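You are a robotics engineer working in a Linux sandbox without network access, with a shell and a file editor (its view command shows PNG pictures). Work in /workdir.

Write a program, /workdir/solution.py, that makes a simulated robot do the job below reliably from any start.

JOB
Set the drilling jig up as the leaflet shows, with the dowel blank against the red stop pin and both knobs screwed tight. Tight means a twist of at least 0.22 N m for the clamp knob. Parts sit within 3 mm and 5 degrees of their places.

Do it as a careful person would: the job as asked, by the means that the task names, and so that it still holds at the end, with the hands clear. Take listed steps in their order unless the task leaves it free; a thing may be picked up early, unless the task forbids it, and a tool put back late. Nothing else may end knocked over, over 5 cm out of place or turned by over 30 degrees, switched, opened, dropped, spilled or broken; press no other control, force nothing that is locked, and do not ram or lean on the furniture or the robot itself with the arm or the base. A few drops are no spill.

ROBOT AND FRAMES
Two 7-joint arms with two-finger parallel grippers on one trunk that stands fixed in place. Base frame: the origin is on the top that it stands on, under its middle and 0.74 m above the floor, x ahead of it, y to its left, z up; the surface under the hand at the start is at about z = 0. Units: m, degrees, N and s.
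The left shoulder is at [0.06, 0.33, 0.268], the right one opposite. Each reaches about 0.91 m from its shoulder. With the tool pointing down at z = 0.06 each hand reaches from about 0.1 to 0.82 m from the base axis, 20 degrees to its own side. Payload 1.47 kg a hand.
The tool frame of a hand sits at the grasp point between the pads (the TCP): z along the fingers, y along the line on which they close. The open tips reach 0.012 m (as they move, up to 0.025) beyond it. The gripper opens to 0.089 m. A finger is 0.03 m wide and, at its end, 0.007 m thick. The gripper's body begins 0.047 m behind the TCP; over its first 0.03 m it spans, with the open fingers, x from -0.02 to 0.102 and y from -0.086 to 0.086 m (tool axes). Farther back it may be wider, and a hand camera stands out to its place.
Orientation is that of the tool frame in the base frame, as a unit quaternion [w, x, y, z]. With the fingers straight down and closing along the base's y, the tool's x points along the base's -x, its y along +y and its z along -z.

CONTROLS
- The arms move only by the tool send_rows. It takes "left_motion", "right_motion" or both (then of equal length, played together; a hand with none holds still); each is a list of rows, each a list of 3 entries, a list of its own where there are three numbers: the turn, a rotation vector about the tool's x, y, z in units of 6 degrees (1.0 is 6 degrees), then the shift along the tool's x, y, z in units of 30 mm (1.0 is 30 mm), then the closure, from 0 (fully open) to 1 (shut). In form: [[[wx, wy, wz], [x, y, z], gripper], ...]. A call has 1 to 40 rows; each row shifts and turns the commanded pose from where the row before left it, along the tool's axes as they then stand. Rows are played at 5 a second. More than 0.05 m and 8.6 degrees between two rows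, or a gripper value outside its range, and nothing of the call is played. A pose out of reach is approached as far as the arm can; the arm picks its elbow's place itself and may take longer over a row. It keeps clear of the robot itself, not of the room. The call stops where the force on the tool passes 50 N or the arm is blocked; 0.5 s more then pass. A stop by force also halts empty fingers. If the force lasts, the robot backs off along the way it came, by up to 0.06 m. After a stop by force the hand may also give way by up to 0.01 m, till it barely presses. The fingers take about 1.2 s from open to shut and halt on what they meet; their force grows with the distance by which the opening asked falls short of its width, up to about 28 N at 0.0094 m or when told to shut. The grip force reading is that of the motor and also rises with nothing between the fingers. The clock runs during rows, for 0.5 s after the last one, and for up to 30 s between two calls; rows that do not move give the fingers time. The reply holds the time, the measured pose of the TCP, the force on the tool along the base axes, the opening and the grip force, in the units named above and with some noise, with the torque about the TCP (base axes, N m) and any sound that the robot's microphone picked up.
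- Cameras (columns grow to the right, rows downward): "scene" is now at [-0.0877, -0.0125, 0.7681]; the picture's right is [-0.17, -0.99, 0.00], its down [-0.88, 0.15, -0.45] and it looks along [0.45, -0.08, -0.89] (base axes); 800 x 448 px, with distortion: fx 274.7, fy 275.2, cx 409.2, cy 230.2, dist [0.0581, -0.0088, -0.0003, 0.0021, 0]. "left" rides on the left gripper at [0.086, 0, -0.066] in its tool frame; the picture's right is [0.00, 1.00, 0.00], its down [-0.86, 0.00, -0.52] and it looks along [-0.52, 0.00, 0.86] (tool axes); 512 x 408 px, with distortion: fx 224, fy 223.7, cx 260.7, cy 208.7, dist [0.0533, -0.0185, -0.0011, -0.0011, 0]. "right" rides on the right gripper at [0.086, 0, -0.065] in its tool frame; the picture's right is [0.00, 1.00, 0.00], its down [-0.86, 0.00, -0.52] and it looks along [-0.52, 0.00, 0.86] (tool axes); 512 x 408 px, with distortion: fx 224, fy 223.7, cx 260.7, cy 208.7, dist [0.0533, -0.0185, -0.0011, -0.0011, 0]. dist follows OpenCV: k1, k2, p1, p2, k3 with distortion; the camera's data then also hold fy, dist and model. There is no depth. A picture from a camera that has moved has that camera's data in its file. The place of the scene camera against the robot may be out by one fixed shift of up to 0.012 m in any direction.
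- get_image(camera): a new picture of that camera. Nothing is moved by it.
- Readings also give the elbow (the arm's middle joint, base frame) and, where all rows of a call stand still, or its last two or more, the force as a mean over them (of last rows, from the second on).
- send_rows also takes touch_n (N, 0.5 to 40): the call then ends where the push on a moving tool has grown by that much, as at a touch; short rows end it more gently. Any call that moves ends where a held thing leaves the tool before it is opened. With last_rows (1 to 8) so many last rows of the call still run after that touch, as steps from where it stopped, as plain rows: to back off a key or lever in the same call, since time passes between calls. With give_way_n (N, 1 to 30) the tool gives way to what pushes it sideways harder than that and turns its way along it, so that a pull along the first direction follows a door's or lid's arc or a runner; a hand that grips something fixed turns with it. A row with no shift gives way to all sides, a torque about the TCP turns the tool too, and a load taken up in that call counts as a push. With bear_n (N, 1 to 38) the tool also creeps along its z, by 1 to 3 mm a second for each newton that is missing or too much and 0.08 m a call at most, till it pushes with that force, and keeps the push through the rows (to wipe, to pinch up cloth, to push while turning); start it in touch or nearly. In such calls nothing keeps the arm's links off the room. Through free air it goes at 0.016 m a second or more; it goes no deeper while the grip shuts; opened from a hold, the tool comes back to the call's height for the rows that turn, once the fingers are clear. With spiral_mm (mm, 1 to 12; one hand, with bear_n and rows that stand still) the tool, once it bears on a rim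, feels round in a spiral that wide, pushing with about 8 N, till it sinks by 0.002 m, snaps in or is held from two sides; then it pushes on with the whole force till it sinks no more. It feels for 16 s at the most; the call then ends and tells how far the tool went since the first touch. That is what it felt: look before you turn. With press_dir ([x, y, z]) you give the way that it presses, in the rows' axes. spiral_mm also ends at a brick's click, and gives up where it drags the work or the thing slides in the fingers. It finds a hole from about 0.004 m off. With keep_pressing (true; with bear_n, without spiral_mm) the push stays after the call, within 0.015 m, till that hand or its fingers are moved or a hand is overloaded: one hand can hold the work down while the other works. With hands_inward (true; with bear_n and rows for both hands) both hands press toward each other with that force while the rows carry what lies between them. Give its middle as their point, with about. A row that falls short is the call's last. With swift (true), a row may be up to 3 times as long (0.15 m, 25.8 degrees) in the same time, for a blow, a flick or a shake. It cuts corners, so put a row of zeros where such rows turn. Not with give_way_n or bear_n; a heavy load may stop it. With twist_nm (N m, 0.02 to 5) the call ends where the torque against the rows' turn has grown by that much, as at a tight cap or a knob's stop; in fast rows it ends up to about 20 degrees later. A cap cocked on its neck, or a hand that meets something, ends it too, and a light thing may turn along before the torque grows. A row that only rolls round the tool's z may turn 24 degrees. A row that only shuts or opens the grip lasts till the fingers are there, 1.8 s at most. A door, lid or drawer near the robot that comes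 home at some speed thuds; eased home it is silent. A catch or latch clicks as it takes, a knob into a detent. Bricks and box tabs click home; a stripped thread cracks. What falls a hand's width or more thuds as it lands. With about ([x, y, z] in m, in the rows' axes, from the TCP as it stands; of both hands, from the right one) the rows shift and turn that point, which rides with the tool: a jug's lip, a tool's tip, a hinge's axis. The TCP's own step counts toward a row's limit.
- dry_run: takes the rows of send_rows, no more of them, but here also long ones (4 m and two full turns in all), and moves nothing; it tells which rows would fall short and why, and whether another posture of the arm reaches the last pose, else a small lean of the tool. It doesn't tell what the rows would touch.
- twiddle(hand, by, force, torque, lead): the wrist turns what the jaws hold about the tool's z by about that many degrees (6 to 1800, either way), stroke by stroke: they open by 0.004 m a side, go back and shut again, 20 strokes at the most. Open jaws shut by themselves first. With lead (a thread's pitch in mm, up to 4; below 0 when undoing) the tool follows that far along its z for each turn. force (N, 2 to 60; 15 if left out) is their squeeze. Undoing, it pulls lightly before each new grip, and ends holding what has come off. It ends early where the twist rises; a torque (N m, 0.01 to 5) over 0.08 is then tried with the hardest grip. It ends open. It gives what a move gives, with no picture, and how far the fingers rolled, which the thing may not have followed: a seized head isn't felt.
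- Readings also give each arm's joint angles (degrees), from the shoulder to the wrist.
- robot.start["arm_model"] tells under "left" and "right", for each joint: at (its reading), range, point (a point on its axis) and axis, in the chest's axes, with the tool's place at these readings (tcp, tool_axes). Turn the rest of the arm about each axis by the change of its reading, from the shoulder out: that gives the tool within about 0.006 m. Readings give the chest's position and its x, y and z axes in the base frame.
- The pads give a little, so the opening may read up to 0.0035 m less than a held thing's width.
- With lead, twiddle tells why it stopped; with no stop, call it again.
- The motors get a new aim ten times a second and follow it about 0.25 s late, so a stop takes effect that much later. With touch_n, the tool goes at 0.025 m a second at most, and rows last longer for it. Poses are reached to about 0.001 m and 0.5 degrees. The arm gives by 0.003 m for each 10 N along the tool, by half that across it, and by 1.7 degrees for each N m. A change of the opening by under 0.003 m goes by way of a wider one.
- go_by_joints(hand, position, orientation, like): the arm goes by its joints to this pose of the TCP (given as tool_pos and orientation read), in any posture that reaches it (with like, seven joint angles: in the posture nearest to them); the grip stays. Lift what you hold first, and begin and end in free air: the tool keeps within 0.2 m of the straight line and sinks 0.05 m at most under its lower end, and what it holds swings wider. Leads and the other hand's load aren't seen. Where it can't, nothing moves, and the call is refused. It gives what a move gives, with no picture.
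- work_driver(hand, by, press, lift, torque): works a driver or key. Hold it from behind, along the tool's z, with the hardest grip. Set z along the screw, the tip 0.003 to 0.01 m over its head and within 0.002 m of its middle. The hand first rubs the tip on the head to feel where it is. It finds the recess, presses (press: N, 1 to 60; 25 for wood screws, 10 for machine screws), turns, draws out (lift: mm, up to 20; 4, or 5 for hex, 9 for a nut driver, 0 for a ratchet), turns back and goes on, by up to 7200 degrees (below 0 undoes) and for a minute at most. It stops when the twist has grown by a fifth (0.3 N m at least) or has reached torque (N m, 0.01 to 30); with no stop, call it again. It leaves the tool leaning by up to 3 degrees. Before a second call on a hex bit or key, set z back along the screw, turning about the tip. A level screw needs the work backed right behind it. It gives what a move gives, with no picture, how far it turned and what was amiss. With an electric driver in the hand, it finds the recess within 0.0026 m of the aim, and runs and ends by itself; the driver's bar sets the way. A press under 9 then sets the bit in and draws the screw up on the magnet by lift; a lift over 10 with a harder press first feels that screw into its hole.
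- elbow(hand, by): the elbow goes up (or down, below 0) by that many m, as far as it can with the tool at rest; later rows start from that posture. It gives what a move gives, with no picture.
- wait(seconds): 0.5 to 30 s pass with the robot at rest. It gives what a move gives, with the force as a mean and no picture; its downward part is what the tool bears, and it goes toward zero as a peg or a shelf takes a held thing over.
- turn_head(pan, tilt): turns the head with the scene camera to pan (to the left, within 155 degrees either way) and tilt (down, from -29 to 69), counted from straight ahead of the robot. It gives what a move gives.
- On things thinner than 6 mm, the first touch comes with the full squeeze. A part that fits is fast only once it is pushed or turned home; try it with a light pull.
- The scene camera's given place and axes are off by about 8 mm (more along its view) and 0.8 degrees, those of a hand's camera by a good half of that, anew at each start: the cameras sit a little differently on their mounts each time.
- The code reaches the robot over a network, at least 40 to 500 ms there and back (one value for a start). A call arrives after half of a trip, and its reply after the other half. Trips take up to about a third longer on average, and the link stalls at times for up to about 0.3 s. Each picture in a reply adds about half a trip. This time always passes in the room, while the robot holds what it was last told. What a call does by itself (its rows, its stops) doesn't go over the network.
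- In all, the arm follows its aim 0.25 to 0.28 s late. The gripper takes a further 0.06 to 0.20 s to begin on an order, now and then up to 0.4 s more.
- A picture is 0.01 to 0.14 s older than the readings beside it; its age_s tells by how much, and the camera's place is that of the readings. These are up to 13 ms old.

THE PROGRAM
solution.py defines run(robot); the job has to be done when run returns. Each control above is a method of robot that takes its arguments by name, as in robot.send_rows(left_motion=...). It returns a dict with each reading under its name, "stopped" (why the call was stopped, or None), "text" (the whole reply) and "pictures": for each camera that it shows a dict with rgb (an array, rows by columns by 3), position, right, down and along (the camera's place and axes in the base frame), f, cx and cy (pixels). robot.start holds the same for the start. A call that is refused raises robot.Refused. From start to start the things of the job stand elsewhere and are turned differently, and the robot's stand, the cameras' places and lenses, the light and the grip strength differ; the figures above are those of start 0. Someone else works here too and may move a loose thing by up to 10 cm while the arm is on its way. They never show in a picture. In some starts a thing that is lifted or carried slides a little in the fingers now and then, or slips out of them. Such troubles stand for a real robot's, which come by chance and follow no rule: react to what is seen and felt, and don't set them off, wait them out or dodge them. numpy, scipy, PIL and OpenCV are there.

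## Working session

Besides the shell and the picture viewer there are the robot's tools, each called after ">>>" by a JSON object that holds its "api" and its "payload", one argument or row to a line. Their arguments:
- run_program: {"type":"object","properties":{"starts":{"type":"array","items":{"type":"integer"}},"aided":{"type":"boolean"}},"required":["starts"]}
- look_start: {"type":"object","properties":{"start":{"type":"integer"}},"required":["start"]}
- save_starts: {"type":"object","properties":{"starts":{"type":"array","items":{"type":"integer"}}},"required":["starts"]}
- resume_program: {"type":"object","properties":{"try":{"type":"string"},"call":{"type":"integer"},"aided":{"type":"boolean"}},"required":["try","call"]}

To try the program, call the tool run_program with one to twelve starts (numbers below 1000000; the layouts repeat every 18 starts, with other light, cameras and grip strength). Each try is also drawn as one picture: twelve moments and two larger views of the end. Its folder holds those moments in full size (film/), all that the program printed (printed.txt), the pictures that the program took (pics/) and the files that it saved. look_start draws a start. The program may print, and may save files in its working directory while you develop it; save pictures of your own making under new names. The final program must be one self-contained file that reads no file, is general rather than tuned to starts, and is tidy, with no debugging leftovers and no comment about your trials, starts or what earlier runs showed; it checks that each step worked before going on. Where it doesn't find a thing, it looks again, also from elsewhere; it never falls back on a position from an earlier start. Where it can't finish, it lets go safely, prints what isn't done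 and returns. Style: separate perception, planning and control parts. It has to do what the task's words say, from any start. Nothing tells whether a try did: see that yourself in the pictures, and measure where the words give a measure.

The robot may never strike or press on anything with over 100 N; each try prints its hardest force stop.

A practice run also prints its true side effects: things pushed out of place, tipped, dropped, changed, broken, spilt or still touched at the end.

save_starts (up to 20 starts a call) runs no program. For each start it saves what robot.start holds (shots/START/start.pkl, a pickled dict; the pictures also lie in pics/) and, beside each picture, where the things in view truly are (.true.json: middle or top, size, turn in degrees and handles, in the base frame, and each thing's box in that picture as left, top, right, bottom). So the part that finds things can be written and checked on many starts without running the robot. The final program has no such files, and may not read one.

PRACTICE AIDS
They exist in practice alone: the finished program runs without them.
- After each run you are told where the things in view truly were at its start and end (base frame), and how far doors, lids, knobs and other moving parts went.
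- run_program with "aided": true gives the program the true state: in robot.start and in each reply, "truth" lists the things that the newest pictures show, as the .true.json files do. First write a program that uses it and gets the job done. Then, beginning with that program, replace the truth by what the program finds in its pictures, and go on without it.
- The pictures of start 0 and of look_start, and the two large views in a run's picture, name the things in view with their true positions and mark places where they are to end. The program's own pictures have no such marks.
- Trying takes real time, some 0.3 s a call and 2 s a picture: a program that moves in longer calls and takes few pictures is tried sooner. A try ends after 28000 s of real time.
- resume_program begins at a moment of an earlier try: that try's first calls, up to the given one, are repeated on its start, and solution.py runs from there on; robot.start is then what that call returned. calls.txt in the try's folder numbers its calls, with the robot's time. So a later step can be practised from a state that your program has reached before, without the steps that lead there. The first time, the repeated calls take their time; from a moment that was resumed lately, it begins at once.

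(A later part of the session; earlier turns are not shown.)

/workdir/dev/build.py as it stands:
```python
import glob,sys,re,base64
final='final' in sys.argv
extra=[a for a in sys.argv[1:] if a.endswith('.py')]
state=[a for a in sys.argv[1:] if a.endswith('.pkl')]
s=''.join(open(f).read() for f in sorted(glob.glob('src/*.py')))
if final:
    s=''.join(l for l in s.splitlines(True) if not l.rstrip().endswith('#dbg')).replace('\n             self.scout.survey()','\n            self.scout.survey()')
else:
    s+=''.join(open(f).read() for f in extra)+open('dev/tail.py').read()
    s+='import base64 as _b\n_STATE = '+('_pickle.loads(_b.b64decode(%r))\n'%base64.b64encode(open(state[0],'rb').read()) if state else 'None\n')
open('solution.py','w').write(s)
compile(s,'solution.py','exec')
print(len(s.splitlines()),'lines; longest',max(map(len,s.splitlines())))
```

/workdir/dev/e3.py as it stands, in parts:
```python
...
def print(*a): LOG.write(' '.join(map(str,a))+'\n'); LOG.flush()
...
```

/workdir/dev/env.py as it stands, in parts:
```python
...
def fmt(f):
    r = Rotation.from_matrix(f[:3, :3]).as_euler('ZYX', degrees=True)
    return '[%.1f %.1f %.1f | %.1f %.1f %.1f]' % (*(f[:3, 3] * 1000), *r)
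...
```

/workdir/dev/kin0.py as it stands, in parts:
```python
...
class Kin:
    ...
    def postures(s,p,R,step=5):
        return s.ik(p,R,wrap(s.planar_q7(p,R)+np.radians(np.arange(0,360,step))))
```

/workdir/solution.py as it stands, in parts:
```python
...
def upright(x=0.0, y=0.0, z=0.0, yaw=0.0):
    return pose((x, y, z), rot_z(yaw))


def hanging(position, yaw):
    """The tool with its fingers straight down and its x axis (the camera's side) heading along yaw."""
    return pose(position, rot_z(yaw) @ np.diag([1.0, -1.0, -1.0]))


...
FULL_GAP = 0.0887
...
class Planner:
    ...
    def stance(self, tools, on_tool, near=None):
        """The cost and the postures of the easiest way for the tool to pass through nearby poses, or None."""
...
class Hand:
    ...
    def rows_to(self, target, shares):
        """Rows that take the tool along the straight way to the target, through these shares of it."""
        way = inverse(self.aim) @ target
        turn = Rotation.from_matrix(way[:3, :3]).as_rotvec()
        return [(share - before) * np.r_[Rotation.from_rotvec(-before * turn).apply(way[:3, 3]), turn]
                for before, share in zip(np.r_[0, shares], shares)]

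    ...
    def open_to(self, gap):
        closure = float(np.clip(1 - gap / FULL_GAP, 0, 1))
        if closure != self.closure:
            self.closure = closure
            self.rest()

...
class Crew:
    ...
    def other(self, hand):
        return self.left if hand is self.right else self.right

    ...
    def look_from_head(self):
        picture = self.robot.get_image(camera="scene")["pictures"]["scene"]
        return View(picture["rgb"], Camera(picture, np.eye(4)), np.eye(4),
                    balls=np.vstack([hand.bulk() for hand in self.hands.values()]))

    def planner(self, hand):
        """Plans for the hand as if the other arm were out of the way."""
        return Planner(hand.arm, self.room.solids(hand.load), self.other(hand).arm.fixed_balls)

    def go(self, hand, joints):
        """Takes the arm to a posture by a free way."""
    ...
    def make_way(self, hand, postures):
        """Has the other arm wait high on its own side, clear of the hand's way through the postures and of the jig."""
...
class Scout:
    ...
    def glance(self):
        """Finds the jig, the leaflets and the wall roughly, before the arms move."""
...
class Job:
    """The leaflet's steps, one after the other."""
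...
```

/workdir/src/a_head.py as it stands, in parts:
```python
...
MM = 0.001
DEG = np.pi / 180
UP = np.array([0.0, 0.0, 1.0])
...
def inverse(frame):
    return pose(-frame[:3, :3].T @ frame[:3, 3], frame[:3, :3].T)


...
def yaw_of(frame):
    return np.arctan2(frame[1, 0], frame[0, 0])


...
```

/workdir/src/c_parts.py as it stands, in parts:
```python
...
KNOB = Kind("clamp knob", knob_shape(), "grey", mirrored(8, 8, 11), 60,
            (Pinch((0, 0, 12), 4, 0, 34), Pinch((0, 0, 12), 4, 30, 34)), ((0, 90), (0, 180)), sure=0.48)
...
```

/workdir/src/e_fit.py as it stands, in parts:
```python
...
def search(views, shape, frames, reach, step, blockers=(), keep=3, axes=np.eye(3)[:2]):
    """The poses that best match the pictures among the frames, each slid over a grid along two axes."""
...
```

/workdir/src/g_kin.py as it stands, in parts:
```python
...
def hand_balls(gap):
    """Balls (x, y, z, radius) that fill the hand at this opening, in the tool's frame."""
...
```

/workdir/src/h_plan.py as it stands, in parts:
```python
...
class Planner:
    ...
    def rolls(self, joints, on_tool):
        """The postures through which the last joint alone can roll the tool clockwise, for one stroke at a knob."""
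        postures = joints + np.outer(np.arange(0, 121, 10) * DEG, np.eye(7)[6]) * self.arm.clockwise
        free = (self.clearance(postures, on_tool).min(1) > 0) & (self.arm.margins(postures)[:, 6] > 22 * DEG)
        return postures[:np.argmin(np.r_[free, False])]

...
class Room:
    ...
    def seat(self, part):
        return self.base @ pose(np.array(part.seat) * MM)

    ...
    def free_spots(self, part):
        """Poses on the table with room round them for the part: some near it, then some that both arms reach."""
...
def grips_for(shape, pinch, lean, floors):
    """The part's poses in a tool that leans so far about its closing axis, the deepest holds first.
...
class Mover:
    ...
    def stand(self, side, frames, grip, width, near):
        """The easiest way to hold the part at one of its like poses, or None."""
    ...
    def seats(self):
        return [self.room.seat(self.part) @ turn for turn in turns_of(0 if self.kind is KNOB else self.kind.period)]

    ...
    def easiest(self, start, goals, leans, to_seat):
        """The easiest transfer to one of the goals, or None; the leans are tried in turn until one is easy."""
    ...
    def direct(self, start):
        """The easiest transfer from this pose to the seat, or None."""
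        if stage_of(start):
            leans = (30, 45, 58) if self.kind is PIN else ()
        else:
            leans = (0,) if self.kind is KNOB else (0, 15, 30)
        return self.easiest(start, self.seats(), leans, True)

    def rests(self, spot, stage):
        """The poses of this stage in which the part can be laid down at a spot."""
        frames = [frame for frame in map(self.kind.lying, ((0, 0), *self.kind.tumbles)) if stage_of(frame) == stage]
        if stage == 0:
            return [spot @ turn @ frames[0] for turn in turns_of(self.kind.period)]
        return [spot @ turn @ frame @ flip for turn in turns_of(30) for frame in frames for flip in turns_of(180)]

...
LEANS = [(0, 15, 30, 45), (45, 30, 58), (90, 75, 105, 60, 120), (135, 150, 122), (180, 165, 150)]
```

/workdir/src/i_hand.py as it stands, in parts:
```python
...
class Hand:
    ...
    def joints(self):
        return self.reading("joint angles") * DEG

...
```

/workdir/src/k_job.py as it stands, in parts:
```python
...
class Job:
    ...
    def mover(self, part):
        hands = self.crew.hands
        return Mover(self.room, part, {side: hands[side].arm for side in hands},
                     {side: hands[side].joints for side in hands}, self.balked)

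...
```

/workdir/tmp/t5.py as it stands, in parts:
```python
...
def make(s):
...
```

```bash
cd /workdir && cat src/k_job.py dev/tail.py dev/fake.py
```

```text
# ======================================================================================================================
# The job
# ======================================================================================================================

# Where each hand looks first: the point from the jig's middle, and the tool's height and heading.
SURVEY = {"right": [(0.1, 0, 0.3, 0), (0, 0, 0.17, -90), (0, 0, 0.17, -20), (0, 0, 0.17, 50), (0, -0.05, 0.3, 90),
                    (0.08, -0.27, 0.3, 90), (-0.1, -0.27, 0.3, 0), (-0.1, 0, 0.3, 0)],
          "left": [(-0.05, 0.25, 0.3, 0), (0.12, 0.25, 0.3, 0), (0, 0.05, 0.3, 90), (0, 0, 0.17, 70),
                   (0, 0, 0.17, -20), (0, 0, 0.17, -110)]}


class Scout:
    """Takes the hands' cameras round the table, and keeps the room up to date with what they show."""

    def __init__(self, crew):
        self.crew, self.room = crew, crew.room

    def tour(self, hand, rise=0.0):
        found = [self.crew.look_at(hand, self.room.base[:2, 3] + (x, y), height + rise, heading)
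                 for x, y, height, heading in SURVEY[hand.side]]
        return [view for view in found if view]

    def glance(self):
        """Finds the jig, the leaflets and the wall roughly, before the arms move."""
        crew, room = self.crew, self.room
        for turn in (None, (-10, 55), (-35, 55), (15, 60), (0, 69)):
            if turn:
                crew.right.call("turn_head", pan=turn[0], tilt=turn[1])
            views = [crew.look(crew.right), crew.look(crew.left), crew.look_from_head()]
            room.base = find_base(views)
            if room.base is not None:
                room.leaflets = find_leaflets(views)
                reached = min(y - radius for _, y, _, radius in crew.right.bulk())
                room.wall = find_wall(views[:1], room.base, room.fixtures()) or reached - 2 * room.doubt
                return
        raise Trouble("the jig is nowhere to be seen")

    def measure(self, hand, base_known):
        """Pictures from a tour of the hand, which also serve to set its camera and the jig's place right."""
        views = []
        for rise in (0.0, 0.04, 0.08):
            views += self.tour(hand, rise)
            base = calibrate(views, self.room.base, base_known) if views else None
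            if base is not None:
                self.room.base = base
                return views
        raise Trouble(f"the {hand.side} camera doesn't show the jig well enough")

    def survey(self):
        crew, room = self.crew, self.room
        self.glance()
        views = self.measure(crew.right, False)
        room.wall, room.doubt = find_wall(views, room.base, room.fixtures()) or room.wall, 0.0
        views += self.measure(crew.left, True)
        leaflets = [(frame, 1) for frame in find_leaflets(views)] + [(frame, 0) for frame in room.leaflets]
        room.leaflets = [frame for frame, _ in distinct(leaflets, 0.4)]
        for kind in dict.fromkeys(part.kind for part in room.parts):
            found = find_parts(views, kind, kind.lying(level=kind.perch * MM), room.area, room.things())
            dbg(' found', kind.name, *[fmt(f) + ' %.2f' % s for f, s in found[:3]])  #dbg
            frames = [frame for frame, score in found if score > kind.sure]
            for part, frame in zip([part for part in room.parts if part.kind is kind], frames):
                part.frame = frame
                self.note_holder(part, views)

    def note_holder(self, part, views):
        """Adds the rest under the dowel, or the stand round the pin, to the things in the room."""
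        kind, room, below = part.kind, self.room, upright(*part.frame[:2, 3], 0, yaw_of(part.frame))
        if kind.perch and abs(part.frame[2, 3] - kind.perch * MM) < 1 * MM and tilt_of(part.frame) < 2 * DEG:
            room.holders[kind] = ((DOWEL_REST, below) if kind is DOWEL else
                                  (PIN_STAND.shape, pinpoint(views, PIN_STAND, below, 0.003, np.pi, room.things())[0]))

    def around(self, point, turns):
        """Pictures of a point, from headings that are turned by these angles from the arm's own."""
        views = []
        for hand in sorted(self.crew.hands.values(), key=lambda hand: np.linalg.norm(hand.tool[:3, 3] - point)):
            bearing = np.arctan2(*(point - hand.arm.shoulder)[1::-1]) / DEG
            for turn in turns[len(views):]:
                views += filter(None, [self.crew.look_at(hand, point, 0.2, bearing + turn, 9)])
        return views

    def plain_fits(self, part, views, area):
        """The best fit in the area for each way in which the part can rest squarely on the table or on the jig."""
        kind, room = part.kind, self.room
        jig = carry(room.base, BASE.corners)[:, :2]
        jig = np.c_[np.maximum(jig.min(0), np.min(area, 1)), np.minimum(jig.max(0), np.max(area, 1))]
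        places = [(area, 0, {kind.perch}), (jig, PLATE_TOP, {part.seat[2], part.entry})]
        fits = []
        for where, ground, perches in places[:1 + np.all(np.diff(jig) > 0.02)]:
            rests = [kind.lying(level=level * MM) for level in {ground} | perches]
            for rest in rests + [kind.lying(tumble, ground * MM) for tumble in kind.tumbles]:
                found = find_parts(views, kind, rest, where, room.things(part))
                fits += [(kind.squared(frame), score) for frame, score in found if room.allows(part, frame)][:1]
        return fits

    def spot(self, part, views, area):
        """The part's pose in the area as close pictures show it, or None."""
        kind, blockers = part.kind, self.room.things(part)
        fits = self.plain_fits(part, views, area)
        for lead in leads(views, kind, area, blockers)[:8 if kind.colour == "grey" else 3]:
            if not any(score > 0.62 for _, score in fits):
                fits += [fit for fit in find_askew(views, kind, lead, blockers) if self.room.allows(part, fit[0])]
        fits = [fit for fit in fits if fit[1] > kind.sure]
        dbg(' spot', kind.name, *[fmt(f) + ' %.2f %.0f' % (s, evidence(views, kind, f, s, blockers)) for f, s in distinct(fits, 0.002)[:4]])  #dbg
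        return max(fits, key=lambda fit: evidence(views, kind, *fit, blockers), default=[None])[0]

    def examine(self, part, point):
        """Looks closely for the part round a point, and tells whether it is there."""
        views = self.around(point, (-60, 0, 60))
        if part.kind is not DOWEL and self.room.over_jig(point) and self.confirm(part, views):
            return True
        area = [(max(middle - 0.15, low), min(middle + 0.15, high))
                for middle, (low, high) in zip(point, self.room.area)]
        part.frame = self.spot(part, views, area) if views else None
        if part.frame is not None:
            self.note_holder(part, views)
        return part.frame is not None

    def seek(self, part):
        """Finds a part again: where it was last known to be, and else all over the table."""
        crew, room, kind = self.crew, self.room, part.kind
        if part.trail is not None and self.examine(part, part.trail):
            return
        for rise in (0.0, 0.04):
            views = self.tour(crew.right, rise) + self.tour(crew.left, rise)
            fits = self.plain_fits(part, views, room.area)
            fits += [(pose(lead), 0.3) for lead in leads(views, kind, room.area, room.things(part))[:2]]
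            if any(self.examine(part, frame[:3, 3]) for frame, _ in distinct(fits, 0.1)[:3]):
                return
        raise Defeat(f"the {kind.name} is nowhere to be seen")

    def sits(self, part, views, seat):
        """Whether the pictures show the part within 3 mm and 5 degrees of the seat."""
        frame, score = find_seated(views, part.kind, seat, self.room.things(part))
        distance, angle = separation(frame, seat)
        dbg(' placed', part.kind.name, fmt(inverse(seat) @ frame), round(score, 2))  #dbg
        return score > 0.36 and distance < 3 * MM and (angle if part.kind.period > 90 else tilt_of(frame)) < 5 * DEG

    def confirm(self, part, views):
        """Counts the part as seated if the pictures show it there; a knob, if it is at the start of its thread."""
        seat = self.room.seat(part)
        if part.kind is KNOB:
            seat[2, 3] = (THREAD_START - PITCH / 2) * MM
        if views and self.sits(part, views, seat):
            part.frame, part.seated = seat, True
        return part.seated


class Fitter:
    """Moves one part with one hand, as a transfer lays down."""

    def __init__(self, crew, part, transfer):
        self.crew, self.room, self.hand = crew, crew.room, crew.hands[transfer.side]
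        self.part, self.kind, self.transfer = part, part.kind, transfer

    def approach(self):
        start = self.transfer.start
        self.crew.make_way(self.hand, [*start.postures, *self.transfer.goal.postures])
        self.hand.open_to(start.opening)
        self.crew.go(self.hand, start.postures[0])

    def reach_down(self, tool):
        """Lowers the open hand from above to this pose."""
        hand = self.hand
        hand.glide(backed_off(tool, hand.aim[2, 3] - tool[2, 3]))
        if hand.feel(tool, 4 * MM, 5):
            raise Trouble(f"the {hand.side} hand met something on its way to the {self.kind.name}")

    def pick(self):
        hand, part, kind, transfer = self.hand, self.part, self.kind, self.transfer
        self.approach()
        above, view, expected = hand.aim, self.crew.look(hand), transfer.start.frame
        frame, score = pinpoint([view], kind, expected, 0.006, turn_step(kind.shape), self.room.things(part))
        dbg(' seen', fmt(frame), fmt(inverse(expected) @ frame), round(score, 2))  #dbg
        part.lose(expected[:3, 3])
        if score < kind.sure - (0.14 if separation(frame, expected)[0] < 2.5 * MM else 0):
            raise Trouble(f"the {kind.name} isn't where it was")
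        tool = frame @ inverse(transfer.grip)
        self.reach_down(tool)
        if not hand.shut_on(transfer.width):
            raise Trouble(f"the {hand.side} hand missed the {kind.name}")
        hand.load, hand.grip, hand.width = part, inverse(hand.tool) @ frame, hand.gap
        hand.grip[1, 3] = transfer.grip[1, 3]
        transfer.start.frame = frame
        hand.glide(shifted(hand.aim, (above[2, 3] - tool[2, 3]) * UP), 0.012)

    def check_grip(self):
        """Sees how the part sits in the fingers now, and tells whether that is still about as planned."""
        hand = self.hand
        view = self.crew.look(hand)
        frame, score = find_in_hand(view, self.kind, view.tool @ hand.grip, ())
        hand.grip = inverse(view.tool) @ frame
        slide, swing = separation(hand.grip, self.transfer.grip)
        return slide < 0.012 and swing < 14 * DEG

    def lower(self, goal, entry):
        """Lowers the held part to the goal, feeling its way in from the entry's height, and tells if it got there."""
        hand = self.hand

        def tool_at(height):
            return shifted(goal, (height - goal[2, 3]) * UP) @ inverse(hand.grip)

        def height():
            dbg('   at', np.round((inverse(goal) @ hand.tool @ hand.grip)[:3, 3] / MM, 1), 'entry', round((entry - goal[2, 3]) / MM, 1))  #dbg
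            return (hand.tool @ hand.grip)[2, 3]

        hand.glide(tool_at(max(height(), entry + 8 * MM)))
        if hand.feel(tool_at(entry + 5 * MM), 4 * MM, 4):
            return False
        below = tool_at(goal[2, 3] - 8 * MM)
        hand.feel(below, 1.2 * MM, 3)
        for slack in (min(2 * MM, entry - goal[2, 3] - 2.5 * MM), 1.5 * MM):
            if height() < goal[2, 3] + slack:
                break
            hand.wiggle()
            hand.feel(shifted(hand.aim, (below[2, 3] - hand.aim[2, 3]) * UP), 1.2 * MM, 3)
        return height() < goal[2, 3] + 2 * MM

    def insert(self):
        """Puts the held part in its seat."""
        hand, seat = self.hand, self.transfer.goal.frame
        for _ in range(3):
            if not self.check_grip():
                raise Trouble(f"the {self.kind.name} has slid in the {hand.side} hand")
            if self.kind is DOWEL:
                done = self.lay_against_pin(seat)
            elif self.kind is KNOB:
                done = self.start_thread(seat)
            else:
                done = self.lower(seat, self.part.entry * MM)
            if done:
                return
            self.crew.withdraw(hand)
        raise Trouble(f"the {self.kind.name} won't go into its seat")

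    def lay_against_pin(self, seat):
        hand, lengthwise = self.hand, self.room.base[:3, 0]
        if not self.lower(shifted(seat, 4 * MM * lengthwise), self.part.entry * MM):
            return False
        hand.glide(shifted(hand.aim, 0.7 * MM * UP))
        return hand.feel(shifted(hand.aim, -14 * MM * lengthwise), 0.6 * MM, 3)

    def start_thread(self, seat):
        """Sets the knob on its stud, turns it under a light push, and tries with a light pull that it has caught."""
        hand = self.hand
        if not self.lower(shifted(seat, (THREAD_START * MM - seat[2, 3]) * UP), STUD_TOP * MM):
            return False
        hand.screw((hand.tool @ hand.grip)[:3, 3], self.transfer.goal.stroke, 8 * DEG, bear_n=4, twist_nm=SNUG)
        return hand.tug()

    def set_down(self, goal):
        """Puts the held part down on the table, or back where it came from."""
        hand, in_stand = self.hand, self.kind is PIN and tilt_of(goal) < 5 * DEG
        self.check_grip()
        if not self.lower(goal, goal[2, 3] + (12 if in_stand else 5) * MM):
            raise Trouble(f"something is in the way of the {self.kind.name}")
        self.crew.release(hand)
        self.crew.withdraw(hand)
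        self.part.frame = goal

    def deliver(self):
        """Takes the held part to its goal, or else back. Gives pictures of it if it has been put in its seat."""
        crew, hand, transfer = self.crew, self.hand, self.transfer
        try:
            crew.go(hand, transfer.goal.postures[0])
            if not transfer.to_seat:
                self.set_down(transfer.goal.frame)
                return []
            self.insert()
        except Trouble:
            if hand.load is not None:
                crew.withdraw(hand)
                crew.go(hand, transfer.start.postures[0])
                self.set_down(transfer.start.frame)
            raise
        crew.release(hand)
        near = crew.look(hand)
        crew.withdraw(hand)
        return [near, crew.look(hand)]

    def tighten(self):
        """Runs the knob down its stud stroke by stroke, then turns it slowly until the twist says it is tight."""
        hand, stand, width = self.hand, self.transfer.start, self.transfer.width
        stud, tool = stand.frame[:3, 3], stand.frame @ inverse(self.transfer.grip)
        self.approach()
        self.reach_down(tool)
        twists, turned = [], 0.0
        while turned < 2 * np.pi * ((THREAD_START - self.part.seat[2]) / PITCH + 2):
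            if not hand.shut_on(width):
                raise Trouble(f"the {hand.side} hand missed the {self.kind.name}")
            if twists:
                preload = float(np.clip(hand.reading("ft_torque")[2], -0.2, 0.2))
                stopped = hand.screw(stud, min(stand.stroke, 56 * DEG), 1.5 * DEG, twist_nm=twists.pop(0) - preload)
                if stopped and "torque" in stopped:
                    break
            elif stopped := hand.screw(stud, stand.stroke, 8 * DEG, twist_nm=SNUG):
                twists = list(TIGHT)
            turned += separation(hand.tool, tool)[1]
            hand.open_to(width + 0.009)
            hand.roll_back(tool)
        else:
            raise Trouble(f"the {self.kind.name} doesn't come tight")
        dbg(' tight after', round(turned / 2 / np.pi, 2), 'turns')  #dbg
        hand.open_to(width + 0.009)
        near = self.crew.look(hand)
        self.crew.withdraw(hand)
        return [near, self.crew.look(hand)]


# Twists (N m): the one at which a knob has met its washer, and those tried next, all well over the 0.22 asked for.
SNUG, TIGHT = 0.12, (0.4, 0.36, 0.32, 0.3)


class Job:
    """The leaflet's steps, one after the other."""

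    def __init__(self, robot):
        self.room = Room()
        self.crew = Crew(robot, self.room)
        self.scout = Scout(self.crew)
        self.balked = []  # the hands and tool poses that came to nothing

    def mover(self, part):
        hands = self.crew.hands
        return Mover(self.room, part, {side: hands[side].arm for side in hands},
                     {side: hands[side].joints for side in hands}, self.balked)

    def advance(self, part):
        """Brings the part one transfer nearer to its seat."""
        if part.frame is None:
            return self.scout.seek(part)
        transfer = self.mover(part).best()
        if transfer is None:
            part.lose(part.frame[:3, 3])
            raise Trouble(f"no hand can take the {part.kind.name} to its place")
        fitter, balks = Fitter(self.crew, part, transfer), len(self.balked)
        self.balked += transfer.holds()
        fitter.pick()
        self.scout.confirm(part, fitter.deliver())
        if part.frame is None:
            raise Trouble(f"the {part.kind.name} doesn't show in its seat")
        del self.balked[balks:]

    def tighten(self, part):
        transfer = self.mover(part).turning()
        if transfer is None:
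            raise Trouble(f"no hand can turn the {part.kind.name}")
        self.balked += transfer.holds()
        views, seat = Fitter(self.crew, part, transfer).tighten(), self.room.seat(part)
        if not (self.scout.sits(part, views, seat) or self.scout.sits(part, self.scout.around(seat[:3, 3], (-50, 50)), seat)):
            raise Trouble(f"the {part.kind.name} is stuck above its washer")
        part.frame, part.tight = seat, True

    def persist(self, step, done, tries):
        """Does a step until it is done, with the hands freed after each trouble."""
        for _ in range(tries):
            if done():
                return
            dbg('==', checkpoint(self), next((part.kind.name for part in self.room.parts if not part.done), ''))  #dbg
            try:
                step()
            except Trouble as trouble:
                print(f"{trouble}; trying again")
                dbg('!!', trouble)  #dbg
                self.crew.free_hands()
        if not done():
            raise Defeat("too many tries came to nothing")

    def run(self):
        try:
            if not restore(self):  #dbg
             self.scout.survey()
            for part in self.room.parts:
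                self.persist(lambda: self.advance(part), lambda: part.seated, 12)
                self.persist(lambda: self.tighten(part), lambda: part.done, 3)
                self.balked.clear()
        except (Trouble, Defeat) as reason:
            print(f"Giving up: {reason}.")
        self.crew.park()
        undone = [part.kind.name + (" (not tight)" if part.seated else "") for part in self.room.parts if not part.done]
        print("Not done: " + ", ".join(undone) + "." if undone else "The jig is set up, and both knobs are tight.")


def run(robot):
    Job(robot).run()


# ---- development only: recording of calls and log ----
import pickle as _pickle, time as _time, traceback as _tb
np.set_printoptions(precision=2, suppress=True, linewidth=200)
_FILES = {}
def dbg(*a):
    if 'log' in _FILES: _FILES['log'].write(' '.join(map(str, a)) + '\n'); _FILES['log'].flush()
    elif _FILES.get('echo'): print(*a)
def fmt(f):
    import warnings; warnings.filterwarnings('ignore', 'Gimbal')
    r = Rotation.from_matrix(f[:3, :3]).as_euler('ZYX', degrees=True)
    return '[%.1f %.1f %.1f | %.1f %.1f %.1f]' % (*(f[:3, 3] * 1000), *r)
def _pack(reply):
    out = dict(reply)
    out['pictures'] = {c: dict(p, rgb=cv2.imencode('.png', np.asarray(p['rgb']))[1].tobytes()) for c, p in reply.get('pictures', {}).items()}
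    return out
class _Recorder:
    def __init__(self, robot):
        self.robot, self.start, self.Refused, self.n = robot, robot.start, robot.Refused, 0
        if _STATE is not None: self.start, self.n = _STATE['start'], _STATE['n']
        self.first = dict(self.start, pictures={c: dict(p, rgb=np.zeros((2, 2, 3), np.uint8)) for c, p in self.start['pictures'].items()})
        self.file = open('calls.pkl', 'wb'); _pickle.dump(('start', {}, _pack(self.start)), self.file)
        self.cpu = _time.process_time()
    def __getattr__(self, name):
        def control(**k):
            self.n += 1
            cpu = _time.process_time() - self.cpu
            try: r = getattr(self.robot, name)(**k)
            except self.Refused as e:
                _pickle.dump((name, k, str(e)), self.file); self.file.flush(); dbg('  #%d' % self.n, name, 'REFUSED', e, np.round(k.get('like', []))); raise
            _pickle.dump((name, k, _pack(r)), self.file); self.file.flush()
            side = k.get('hand') or k.get('camera') or ('left' if 'left_motion' in k else 'right')
            o = {a: b for a, b in k.items() if a not in ('press_dir', 'hand', 'camera', 'left_motion', 'right_motion', 'position', 'orientation', 'like')}
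            line = '  #%d %s %s' % (self.n, name[:5], side[0].upper())
            if cpu > 1: line += ' cpu%.0f' % cpu
            if side + '_tool_pos' in r:
                q = r[side + '_orientation']
                J = np.array(r[side + '_joint angles'])
                line += ' t%.0f %s gap%.1f F%s M%s J%s' % (r['time_s'], fmt(pose(r[side + '_tool_pos'], Rotation.from_quat(q[1:] + q[:1]).as_matrix())), r[side + '_finger_gap'] * 1000, r[side + '_wrist_force'], r[side + '_ft_torque'], np.round(J).astype(int).tolist())
                if 'like' in k and np.abs(J - k['like']).max() > 6: line += ' OFF%s' % np.round(J - k['like'])
                if side + '_motion' in k: line += ' n%d' % len(k[side + '_motion'])
            line = line.replace(', ', ' ')
            notes = [l.split('; the commanded')[0] for l in r['text'].split('\n') if 'joints allow' not in l and not l.startswith(('left_', 'right_', 'time_s', 'chest', 'head pan'))] if name != 'get_image' else []
            notes = [l.replace('the force on the tool changed by as much as was asked', 'TOUCH').replace('stopped in ', '').replace(' (left hand)', '').replace(' (right hand)', '') for l in notes]
            dbg(line, str(o).replace("'", '')[:70] if o else '', *notes)
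            self.cpu = _time.process_time()
            return r
        return control
def checkpoint(job):
    r, n = job.room, job.crew.robot.n
    _pickle.dump(dict(n=n, start=job.crew.robot.first, base=r.base, wall=r.wall, leaflets=r.leaflets, holders={k.name: f for k, (s, f) in r.holders.items()},
        parts=[(p.frame, p.seated, p.trail, p.tight) for p in r.parts], hands={s: (h.camera.mount, h.closure) for s, h in job.crew.hands.items()}), open('state_%d.pkl' % n, 'wb'))
    return n
def restore(job):
    if _STATE is None: return False
    r, S = job.room, _STATE
    r.base, r.wall, r.leaflets, r.doubt = S['base'], S['wall'], S['leaflets'], 0.0
    r.holders = {k: (s, S['holders'][k.name]) for k, s in ((PIN, PIN_STAND.shape), (DOWEL, DOWEL_REST)) if k.name in S['holders']}
    for p, st in zip(r.parts, S['parts']):
        p.frame, p.seated, p.trail, p.tight = (tuple(st) + (False,))[:4]
        if isinstance(p.trail, tuple): p.trail = p.trail[0]
    job.crew.readings.update({k: v for k, v in job.crew.robot.robot.start.items() if k != 'pictures'})
    for s, h in job.crew.hands.items():
        h.camera.mount, h.closure = S['hands'][s]; h.aim = h.tool
    job.crew.right.rest(1)
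    for h in job.crew.hands.values(): h.aim = h.tool
    return True
_run = run
def run(robot):
    _FILES['log'] = open('log.txt', 'w')
    t = _time.time()
    try: _run(_Recorder(robot))
    except SystemExit as e: dbg('EXIT', e); print(e)
    except Exception: dbg(_tb.format_exc()); print(_tb.format_exc()[-300:])
    dbg('real s', round(_time.time() - t), 'cpu', round(_time.process_time()))
# kinematic stand-in for the robot, to catch errors before a try
class Fake:
    class Refused(Exception): pass
    def __init__(s,i):
        s.start=pickle.load(open(f'shots/{i}/start.pkl','rb'));s.start['truth']=truth_of(i);s.r=dict(s.start)
        s.M={h:ArmModel(s.start['arm_model'][h],np.array(s.start['chest position'])) for h in('left','right')}
    def go_by_joints(s,hand,position,orientation,like):
        s.r.update({hand+'_tool_pos':position,hand+'_orientation':orientation,hand+'_joint angles':like});return dict(s.r)
    def send_rows(s,**k): return dict(s.r)
    def get_image(s,camera): return dict(s.r)
```

```bash
cd /workdir && nproc && free -g && cat dev/env.py && cat > tmp/k13.py <<'E'
exec(open('tmp/t5.py').read().split("if __name__")[0])
job=make(13);room=job.room
for p in room.parts[:9]: p.frame=room.seat(p)
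p=room.parts[9]
print(fmt(room.base),fmt(p.frame),fmt(room.seat(p)),fmt(room.parts[10].frame),fmt(room.seat(room.parts[10])),room.wall)
m=job.mover(p)
pinch=KNOB.pinches[0]
grip,width=grips_for(KNOB.shape,pinch,0,[(UP,4*MM)])[0],0.034
for side in ('right','left'):
    for fr in m.seats():
        st=m.stand(side,[fr],grip,width,m.joints[side])
        if st:
            r=m.planners[side].rolls(st.postures[1],hand_balls(width+0.009))
            print(side,round(yaw_of(fr@inverse(grip))/DEG),round(st.cost,1),np.round(st.postures[1]/DEG),len(r))
for sp in room.free_spots(p):
    d=m.direct(sp)
    e=m.easiest(p.frame,m.rests(sp,0),LEANS[0],False)
    print(fmt(sp),d and (d.side,round(d.cost,1)),e and (e.side,round(e.cost,1)))
E
python3 tmp/k13.py
```

```text
2
               total        used        free      shared  buff/cache   available
Mem:               3           0           3           0           0           3
Swap:              0           0           0
import sys,glob,time,json;sys.path.insert(0,'dev')
from tools import sheet,pickle
for f in sorted(glob.glob('src/*.py')): exec(compile(open(f).read(),f,'exec'))
np.set_printoptions(precision=3,suppress=True,linewidth=170)
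def tool_of(r,h):
    q=r[h+'_orientation'];return pose(r[h+'_tool_pos'],Rotation.from_quat(q[1:]+q[:1]).as_matrix())
def truth_of(i):
    T={}
    for c in ('scene','left','right'):
        for t in json.load(open(f'shots/{i%18}/pics/000_{c}.true.json'))['things']: T[(t['name'],tuple(t['centre']))]=t
    return list(T.values())
def draw(im,v,shape,frame,col=(0,255,0),blockers=(),scale=1,lo=(0,0)):
    for p in (v.edges(shape,frame,blockers)[1]-lo+0.5)*scale-0.5: cv2.circle(im,tuple((p*16).astype(int)),14,col,-1,cv2.LINE_AA,4)
def overlay(v,shape,frame,h=320,blockers=(),pad=14):
    px=v.pixels(carry(frame,shape.corners))
    lo=np.clip(px.min(0)-pad,0,(500,396)).astype(int);hi=np.maximum(px.max(0)+pad,lo+10).astype(int)
    im=v.rgb[lo[1]:hi[1],lo[0]:hi[0]].astype(np.uint8);scale=h/max(im.shape[:2])
    im=cv2.resize(im,None,fx=scale,fy=scale,interpolation=cv2.INTER_CUBIC);draw(im,v,shape,frame,blockers=blockers,scale=scale,lo=lo)
    return im
def load_calls(path,keep=True):
    out=[]
    with open(path+'/calls.pkl','rb') as f:
        while True:
            try: n,k,r=pickle.load(f)
            except EOFError: break
            if isinstance(r,dict):
                r["pictures"]=(r["pictures"] if keep and len(out) and n!="get_image" else {c:dict(p,rgb=cv2.imdecode(np.frombuffer(p["rgb"],np.uint8),1)) for c,p in r["pictures"].items()})
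            out.append((n,k,r))
    return out
def load_views(path):
    C=load_calls(path);rd=dict(C[0][2])
    class Rb: pass
    H={s:Hand(Rb,rd,s) for s in('left','right')};V={'left':[],'right':[]}
    def mk(s,p,n):
        h=H[s];o=H['left' if s=='right' else 'right']
        v=View(p['rgb'],h.camera,h.tool,[(finger_shape(h.gap),h.tool)],np.vstack([h.arm.column,o.arm.column,h.arm.balls(h.joints,hand_balls(h.gap))[:14],o.arm.balls(o.joints,hand_balls(o.gap))]));v.n=n;v.truth=rd.get('truth');V[s].append(v)
    for s in H: mk(s,rd['pictures'][s],0)
    for i,(n,k,r) in enumerate(C[1:],1):
        if isinstance(r,dict):
            rd.update(r)
            if n=='get_image' and k['camera'] in H: mk(k['camera'],r['pictures'][k['camera']],i)
    return H,V,C
def fmt(f):
    r = Rotation.from_matrix(f[:3, :3]).as_euler('ZYX', degrees=True)
    return '[%.1f %.1f %.1f | %.1f %.1f %.1f]' % (*(f[:3, 3] * 1000), *r)
def dbg(*a): print(*a)
def start_views(s):
    out=[]
    M={h:ArmModel(s['arm_model'][h],np.array(s['chest position'])) for h in('left','right')}
    B={h:np.vstack([M[h].column,M[h].balls(np.array(s[h+'_joint angles'])*DEG,hand_balls(0.089))]) for h in M}
    for h in('left','right'):
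        T=tool_of(s,h);o='left' if h=='right' else 'right'
        out.append(View(s['pictures'][h]['rgb'],Camera(s['pictures'][h],T),T,[(finger_shape(0.089),T)],np.vstack([B[o],B[h][:20]])))
    out.append(View(s['pictures']['scene']['rgb'],Camera(s['pictures']['scene'],np.eye(4)),np.eye(4),[],np.vstack(list(B.values()))))
    return out
[235.0 -330.0 0.0 | -90.0 0.0 0.0] [214.0 -616.0 0.0 | -128.0 0.0 0.0] [182.1 -283.7 90.5 | -90.0 0.0 0.0] [382.0 -723.0 0.0 | 151.0 0.0 0.0] [287.9 -283.7 90.5 | -90.0 0.0 0.0] -0.7779999999999998
right -30 5.5 [ 81. -42. -37. 166. 150. -54. -79.] 1
right -15 5.5 [ 81. -42. -37. 166. 150. -54. -94.] 3
right 60 7.2 [ 108.  -65.  -49.  170.  134.  -71. -139.] 2
right 75 7.6 [ 135.   45. -140.  167. -147.  -56.   71.] 3
right 150 5.2 [ 81. -42. -37. 166. 150. -54. 101.] 1
right -105 5.4 [ 81. -42. -37. 166. 150. -54.  -4.] 1
left -30 1.2 [79. 36. -0. 84.  0. 59. 49.] 1
left -15 1.3 [79. 36. -0. 84.  0. 59. 64.] 3
left 60 1.5 [ 79.  36.  -0.  84.   0.  59. 139.] 2
left 75 3.4 [ 88.  37. -12.  84.   9.  60. 149.] 3
left 150 0.9 [  79.   36.   -0.   84.    0.   59. -131.] 1
left -105 1.6 [ 79.  36.  -0.  84.   0.  59. -26.] 1
[220.0 -558.0 0.0 | -90.0 0.0 0.0] None ('right', np.float64(2.7))
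[220.0 -618.0 0.0 | -90.0 0.0 0.0] None ('right', np.float64(2.3))
[280.0 -538.0 0.0 | -90.0 0.0 0.0] None ('right', np.float64(2.5))
[280.0 -638.0 0.0 | -90.0 0.0 0.0] None ('right', np.float64(2.5))
[220.0 -98.0 0.0 | -90.0 0.0 0.0] None ('right', np.float64(3.5))
[300.0 -98.0 0.0 | -90.0 0.0 0.0] None ('right', np.float64(3.2))
[360.0 -58.0 0.0 | -90.0 0.0 0.0] None ('right', np.float64(3.3))
[420.0 -58.0 0.0 | -90.0 0.0 0.0] None ('right', np.float64(3.5))
```

```bash
cd /workdir && ls runs/ | grep -E "start(13|103|229|31|49)$"; ls runs/009_start13 | head -30; grep -n "==" runs/009_start13/log.txt | tail -8; cat runs/009_start13/printed.txt | tail; grep -n "ball_gaps\|COLUMN" src_bak*/[gh]_*.py | head -40
```

```text
005_start13
009_start13
015_start103
016_start229
calls.pkl
calls.txt
film.png
log.txt
printed.txt
solution.py
111:== backer
142:== tail cradle
the right arm refused a move: it found no way there; nothing moved
still holding
src_bak1/g_kin.py:23:def ball_gaps(balls, others):
src_bak1/g_kin.py:47:        self.column = COLUMN_BALLS + np.r_[self.shoulder[:2], 0, 0]
src_bak1/g_kin.py:106:COLUMN_BALLS = MM * np.array([(0, 0, 0, 66), (0, 0, 50, 53), (0, 0, 90, 53), (0, 0, 130, 53), (0, 0, 170, 53),
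src_bak1/h_plan.py:27:        return np.minimum(room, ball_gaps(balls, self.other_arm) - 0.03) - unsure
src_bak1/h_plan.py:33:        own = np.minimum(ball_gaps(outer, self.arm.column), ball_gaps(outer, balls[..., :len(UPPER_ARM_BALLS), :]))
src_bak2/g_kin.py:23:def ball_gaps(balls, others):
src_bak2/g_kin.py:47:        self.column = COLUMN_BALLS + np.r_[self.shoulder[:2], 0, 0]
src_bak2/g_kin.py:107:COLUMN_BALLS = MM * np.array([(0, 0, 0, 66), (0, 0, 40, 64), (0, 0, 75, 64), (0, 0, 100, 58), (0, 0, 130, 53), (0, 0, 170, 53),
src_bak2/h_plan.py:34:        return np.minimum(room - unsure, ball_gaps(balls, self.other_arm) - 0.02)
src_bak2/h_plan.py:40:        own = np.minimum(ball_gaps(outer, self.arm.column), ball_gaps(outer, balls[..., :len(UPPER_ARM_BALLS), :]))
src_bak3/g_kin.py:23:def ball_gaps(balls, others):
src_bak3/g_kin.py:48:        self.column = COLUMN_BALLS + np.r_[self.shoulder[:2], 0, 0]
src_bak3/g_kin.py:108:COLUMN_BALLS = MM * np.array([(0, 0, 0, 66), (0, 0, 40, 64), (0, 0, 75, 64), (0, 0, 100, 58), (0, 0, 130, 53), (0, 0, 170, 53),
src_bak3/h_plan.py:34:        return np.minimum(room - unsure, ball_gaps(balls, self.other_arm) - 0.02)
src_bak3/h_plan.py:40:        own = np.minimum(ball_gaps(outer, self.arm.column), ball_gaps(outer, balls[..., :len(UPPER_ARM_BALLS), :]))
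```

```bash
cd /workdir && grep -h "REFUSED" runs/*/log.txt | cut -c1-260 | sed 's/^ *#[0-9]* //' | sed 's/\[.*//' | sort | uniq -c | sort -rn | head -20
```

```text
     46 go_by_joints REFUSED it found no way there; nothing moved 
      6 REFUSED it found no way there; nothing moved 
```

```bash
cd /workdir && cp solution.py tmp/solution_016.py && cat > tmp/x13.py <<'E'

def run(robot):
    job = Job(robot); crew, room = job.crew, job.room
    job.scout.glance()
    room.base = upright(0.235, -0.33, 0, -90 * DEG); room.doubt = 0.0
    out = []
    for side, yaw0 in (('left', 21), ('right', 21)):
        hand = crew.hands[side]
        tool = hanging((0.25, -0.27, 0.16), yaw0 * DEG)
        st = crew.planner(hand).stance([tool], hand_balls(FULL_GAP), hand.joints)
        crew.make_way(hand, [st[1][0]])
        crew.go(hand, st[1][0])
        for gap in (0.043,):
          hand.open_to(gap)
          for dist in (0.15, 0.14, 0.13, 0.12, 0.11):
            for sgn in (1, -1):
                p = np.r_[np.array([0.06, -0.33]) + dist * np.array([np.cos(21 * DEG), np.sin(21 * DEG)]), 0.112]
                rows = hand.rows_to(hanging(p, yaw0 * DEG), [0.25, 0.5, 0.75, 1.0]) + [np.r_[0, 0, 0, 0, 0, sgn * 5 * DEG]] * 36
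                motion = [[list(row[3:] / (6 * DEG)), list(row[:3] / 0.03), hand.closure] for row in np.array(rows, float)]
                r = robot.dry_run(**{side + '_motion': motion})
                print(side, dist, sgn, np.round(hand.joints / DEG), np.round(crew.other(hand).joints / DEG), r['text'][:900])
        crew.look_from_head()
E
python3 dev/build.py tmp/x13.py
```

```text
2273 lines; longest 268
```

>>> {"api": "run_program", "payload": {
  "starts": [13]
}}

```text
start 13: the program ran to its end; ended at 34 s after 40 calls; force stops 0; side effects: none; picture: runs/017_start13/film.png
truly, at the start (base frame, m): grooved backer middle [0.436, -0.032, 0.015], turned -81.0 degrees; tail cradle middle [0.272, -0.69, 0.015], turned 170.0 degrees; stop pin middle [0.356, -0.564, 0.033], turned -104.0 degrees; dowel blank middle [0.356, -0.341, 0.028], turned -89.0 degrees; guide bridge middle [0.146, -0.052, 0.011], turned 102.0 degrees; drill bushing middle [0.108, -0.476, 0.016], turned 162.0 degrees; thick washer middle [0.046, -0.584, 0.004], turned -168.0 degrees; drill bushing middle [0.106, -0.229, 0.016], turned -18.0 degrees; thick washer middle [0.365, -0.657, 0.004], turned 82.0 degrees; clamp knob middle [0.214, -0.616, 0.009], turned -128.0 degrees; clamp knob middle [0.382, -0.723, 0.009], turned 151.0 degrees; thumb nut middle [0.34, 0.072, 0.009], turned -90.0 degrees; small gear middle [0.27, 0.096, 0.02], turned -70.0 degrees; thumb nut middle [0.2, 0.072, 0.009], turned -90.0 degrees; pin stand middle [0.356, -0.564, 0.008], turned -104.0 degrees; small gear middle [0.34, 0.143, 0.02], turned -50.0 degrees
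truly, at the end (base frame, m): grooved backer middle [0.436, -0.032, 0.015], turned -81.0 degrees; tail cradle middle [0.272, -0.69, 0.015], turned 170.0 degrees; stop pin middle [0.356, -0.564, 0.033], turned -104.0 degrees; dowel blank middle [0.356, -0.341, 0.028], turned -89.0 degrees; guide bridge middle [0.146, -0.052, 0.011], turned 102.0 degrees; drill bushing middle [0.108, -0.476, 0.016], turned 162.0 degrees; thick washer middle [0.046, -0.584, 0.004], turned -168.0 degrees; drill bushing middle [0.106, -0.229, 0.016], turned -18.0 degrees; thick washer middle [0.365, -0.657, 0.004], turned 82.0 degrees; clamp knob middle [0.214, -0.616, 0.009], turned -128.0 degrees; clamp knob middle [0.382, -0.723, 0.009], turned 151.0 degrees; single dowel rest middle [0.356, -0.341, 0.009], turned -89.0 degrees; drilling jig leaflet middle [0.509, -0.338, 0.133], turned -89.0 degrees; pin stand middle [0.356, -0.564, 0.008], turned -104.0 degrees; thumb nut middle [0.2, 0.072, 0.009], turned -90.0 degrees; thumb nut middle [0.34, 0.072, 0.009], turned -90.0 degrees
 0.13 1 [ 17. -58.   0. 171.   0.  68.  -4.] [ 20. -38.  -0. 115.  -0. 104.   0.] right hand would fall short: row 17, 18, 19, 20, 21, 22, 23, 24, 25, 26, 27, 28, 29, 30, 31, 32, 33, 34, 35, 36, 37, 38, 39, 40 (row 17: the arm would meet the robot's body; short by 0.001 m and 5.0 degrees; no clear posture reaches the last pose from here; it does with the tool turned by [-11.0, 28.0, 0.0] degrees about the base axes)
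right 0.13 -1 [ 17. -58.   0. 171.   0.  68.  -4.] [ 20. -38.  -0. 115.  -0. 104.   0.] right hand would fall short: row 18, 19, 20, 21, 22, 23, 24, 25, 26, 27, 28, 29, 30, 31, 32, 33, 34, 35, 36, 37, 38, 39, 40 (row 18: the arm would meet the robot's body; short by 0.001 m and 4.0 degrees; no clear posture reaches the last pose from here; it does with the tool turned by [-11.0, 28.0, 0.0] degrees about the base axes)
right 0.12 1 [ 17. -58.   0. 171.   0.  68.  -4.] [ 20. -38.  -0. 115.  -0. 104.   0.] right hand would fall short: row 4, 16, 17, 18, 19, 20, 21, 22, 23, 24, 25, 26, 27, 28, 29, 30, 31, 32, 33, 34, 35, 36, 37, 38, 39, 40 (row 4: joint 2, 4 at its end (1 is at the shoulder); short by 0.007 m and 0.0 degrees; no clear posture reaches the last pose from here; it does with the tool turned by [-11.0, 28.0, 0.0] degrees about the base axes)
right 0.12 -1 [ 17. -58.   0. 171.   0.  68.  -4.] [ 20. -38.  -0. 115.  -0. 104.   0.] right hand would fall short: row 4, 18, 19, 20, 21, 22, 23, 24, 25, 26, 27, 28, 29, 30, 31, 32, 33, 34, 35, 36, 37, 38, 39, 40 (row 4: joint 2, 4 at its end (1 is at the shoulder); short by 0.007 m and 0.0 degrees; no clear posture reaches the last pose from here; it does with the tool turned by [-11.0, 28.0, 0.0] degrees about the base axes)
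right 0.11 1 [ 17. -58.   0. 171.   0.  68.  -4.] [ 20. -38.  -0. 115.  -0. 104.   0.] right hand would fall short: row 4, 6, 7, 8, 9, 10, 11, 12, 13, 14, 15, 16, 17, 18, 19, 21, 22, 23, 24, 25, 26, 27, 28, 29, 30, 31, 32, 33, 34, 35, 36, 37, 38, 39, 40 (row 4: joint 2, 4 at its end (1 is at the shoulder); short by 0.016 m and 0.0 degrees; no clear posture reaches the last pose from here)
right 0.11 -1 [ 17. -58.   0. 171.   0.  68.  -4.] [ 20. -38.  -0. 115.  -0. 104.   0.] right hand would fall short: row 4, 6, 7, 8, 9, 10, 11, 12, 13, 14, 15, 16, 17, 18, 19, 21, 22, 23, 24, 25, 26, 27, 28, 29, 30, 31, 32, 33, 34, 35, 36, 37, 38, 39, 40 (row 4: joint 2, 4 at its end (1 is at the shoulder); short by 0.016 m and 0.0 degrees; no clear posture reaches the last pose from here)
```

```bash
cd /workdir && python3 - <<'E'
import re
for l in open('runs/017_start13/printed.txt'):
    m=re.search(r'row ([\d, ]+) \((row.*?);',l)
    if m:
        rows=list(map(int,m.group(1).split(',')))
        runs=[];
        for r in rows:
            if runs and r==runs[-1][1]+1: runs[-1][1]=r
            else: runs.append([r,r])
        print(l[:14],[((a-4)*5,(b-4)*5) for a,b in runs],m.group(2))
    else: print(l[:200])
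E
head -c 400 runs/017_start13/printed.txt; ls runs/017_start13/pics | tail -3
```

```text
left 0.15 1 [7 [(155, 180)] row 35: the arm would meet the other arm
left 0.15 -1 [ [(100, 180)] row 24: the arm would meet the other arm
left 0.14 1 [7 [(75, 180)] row 19: the arm would meet the robot's body
left 0.14 -1 [ [(85, 180)] row 21: the arm would meet the robot's body
left 0.13 1 [7 [(0, 0), (15, 180)] row 4: the arm would meet the other arm
left 0.13 -1 [ [(0, 0), (60, 180)] row 4: the arm would meet the other arm
left 0.12 1 [7 [(-5, 0), (15, 180)] row 3: the arm would meet the other arm
left 0.12 -1 [ [(-5, 0), (105, 180)] row 3: the arm would meet the other arm
left 0.11 1 [7 [(-5, 0), (15, 180)] row 3: the arm would meet the other arm
left 0.11 -1 [ [(-5, 0), (105, 180)] row 3: the arm would meet the other arm
right 0.15 1 [ [(150, 180)] row 34: joint 4, 7 at its end (1 is at the shoulder)
right 0.15 -1  [(155, 180)] row 35: the arm would meet the robot's body
right 0.14 1 [ [(75, 180)] row 19: the arm would meet the robot's body
right 0.14 -1  [(85, 180)] row 21: the arm would meet the robot's body
right 0.13 1 [ [(65, 180)] row 17: the arm would meet the robot's body
right 0.13 -1  [(70, 180)] row 18: the arm would meet the robot's body
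right 0.12 1 [ [(0, 0), (60, 180)] row 4: joint 2, 4 at its end (1 is at the shoulder)
right 0.12 -1  [(0, 0), (70, 180)] row 4: joint 2, 4 at its end (1 is at the shoulder)
right 0.11 1 [ [(0, 0), (10, 75), (85, 180)] row 4: joint 2, 4 at its end (1 is at the shoulder)
right 0.11 -1  [(0, 0), (10, 75), (85, 180)] row 4: joint 2, 4 at its end (1 is at the shoulder)
left 0.15 1 [72. 35.  0. 80.  0. 66. 93.] [-25. -38.  -0. 114.  -0. 104.   0.] left hand would fall short: row 35, 36, 37, 38, 39, 40 (row 35: the arm would meet the other arm; short by 0.0 m and 5.0 degrees; no clear posture reaches the last pose from here; it does with the tool turned by [-14.0, 6.0, 0.0] degrees about the base axes)
left 0.15 -1 [72. 35.  0. 80.  0. 66. 93.] [-25. -38.  -0. 114024_scene.png
045_scene.json
045_scene.png
```

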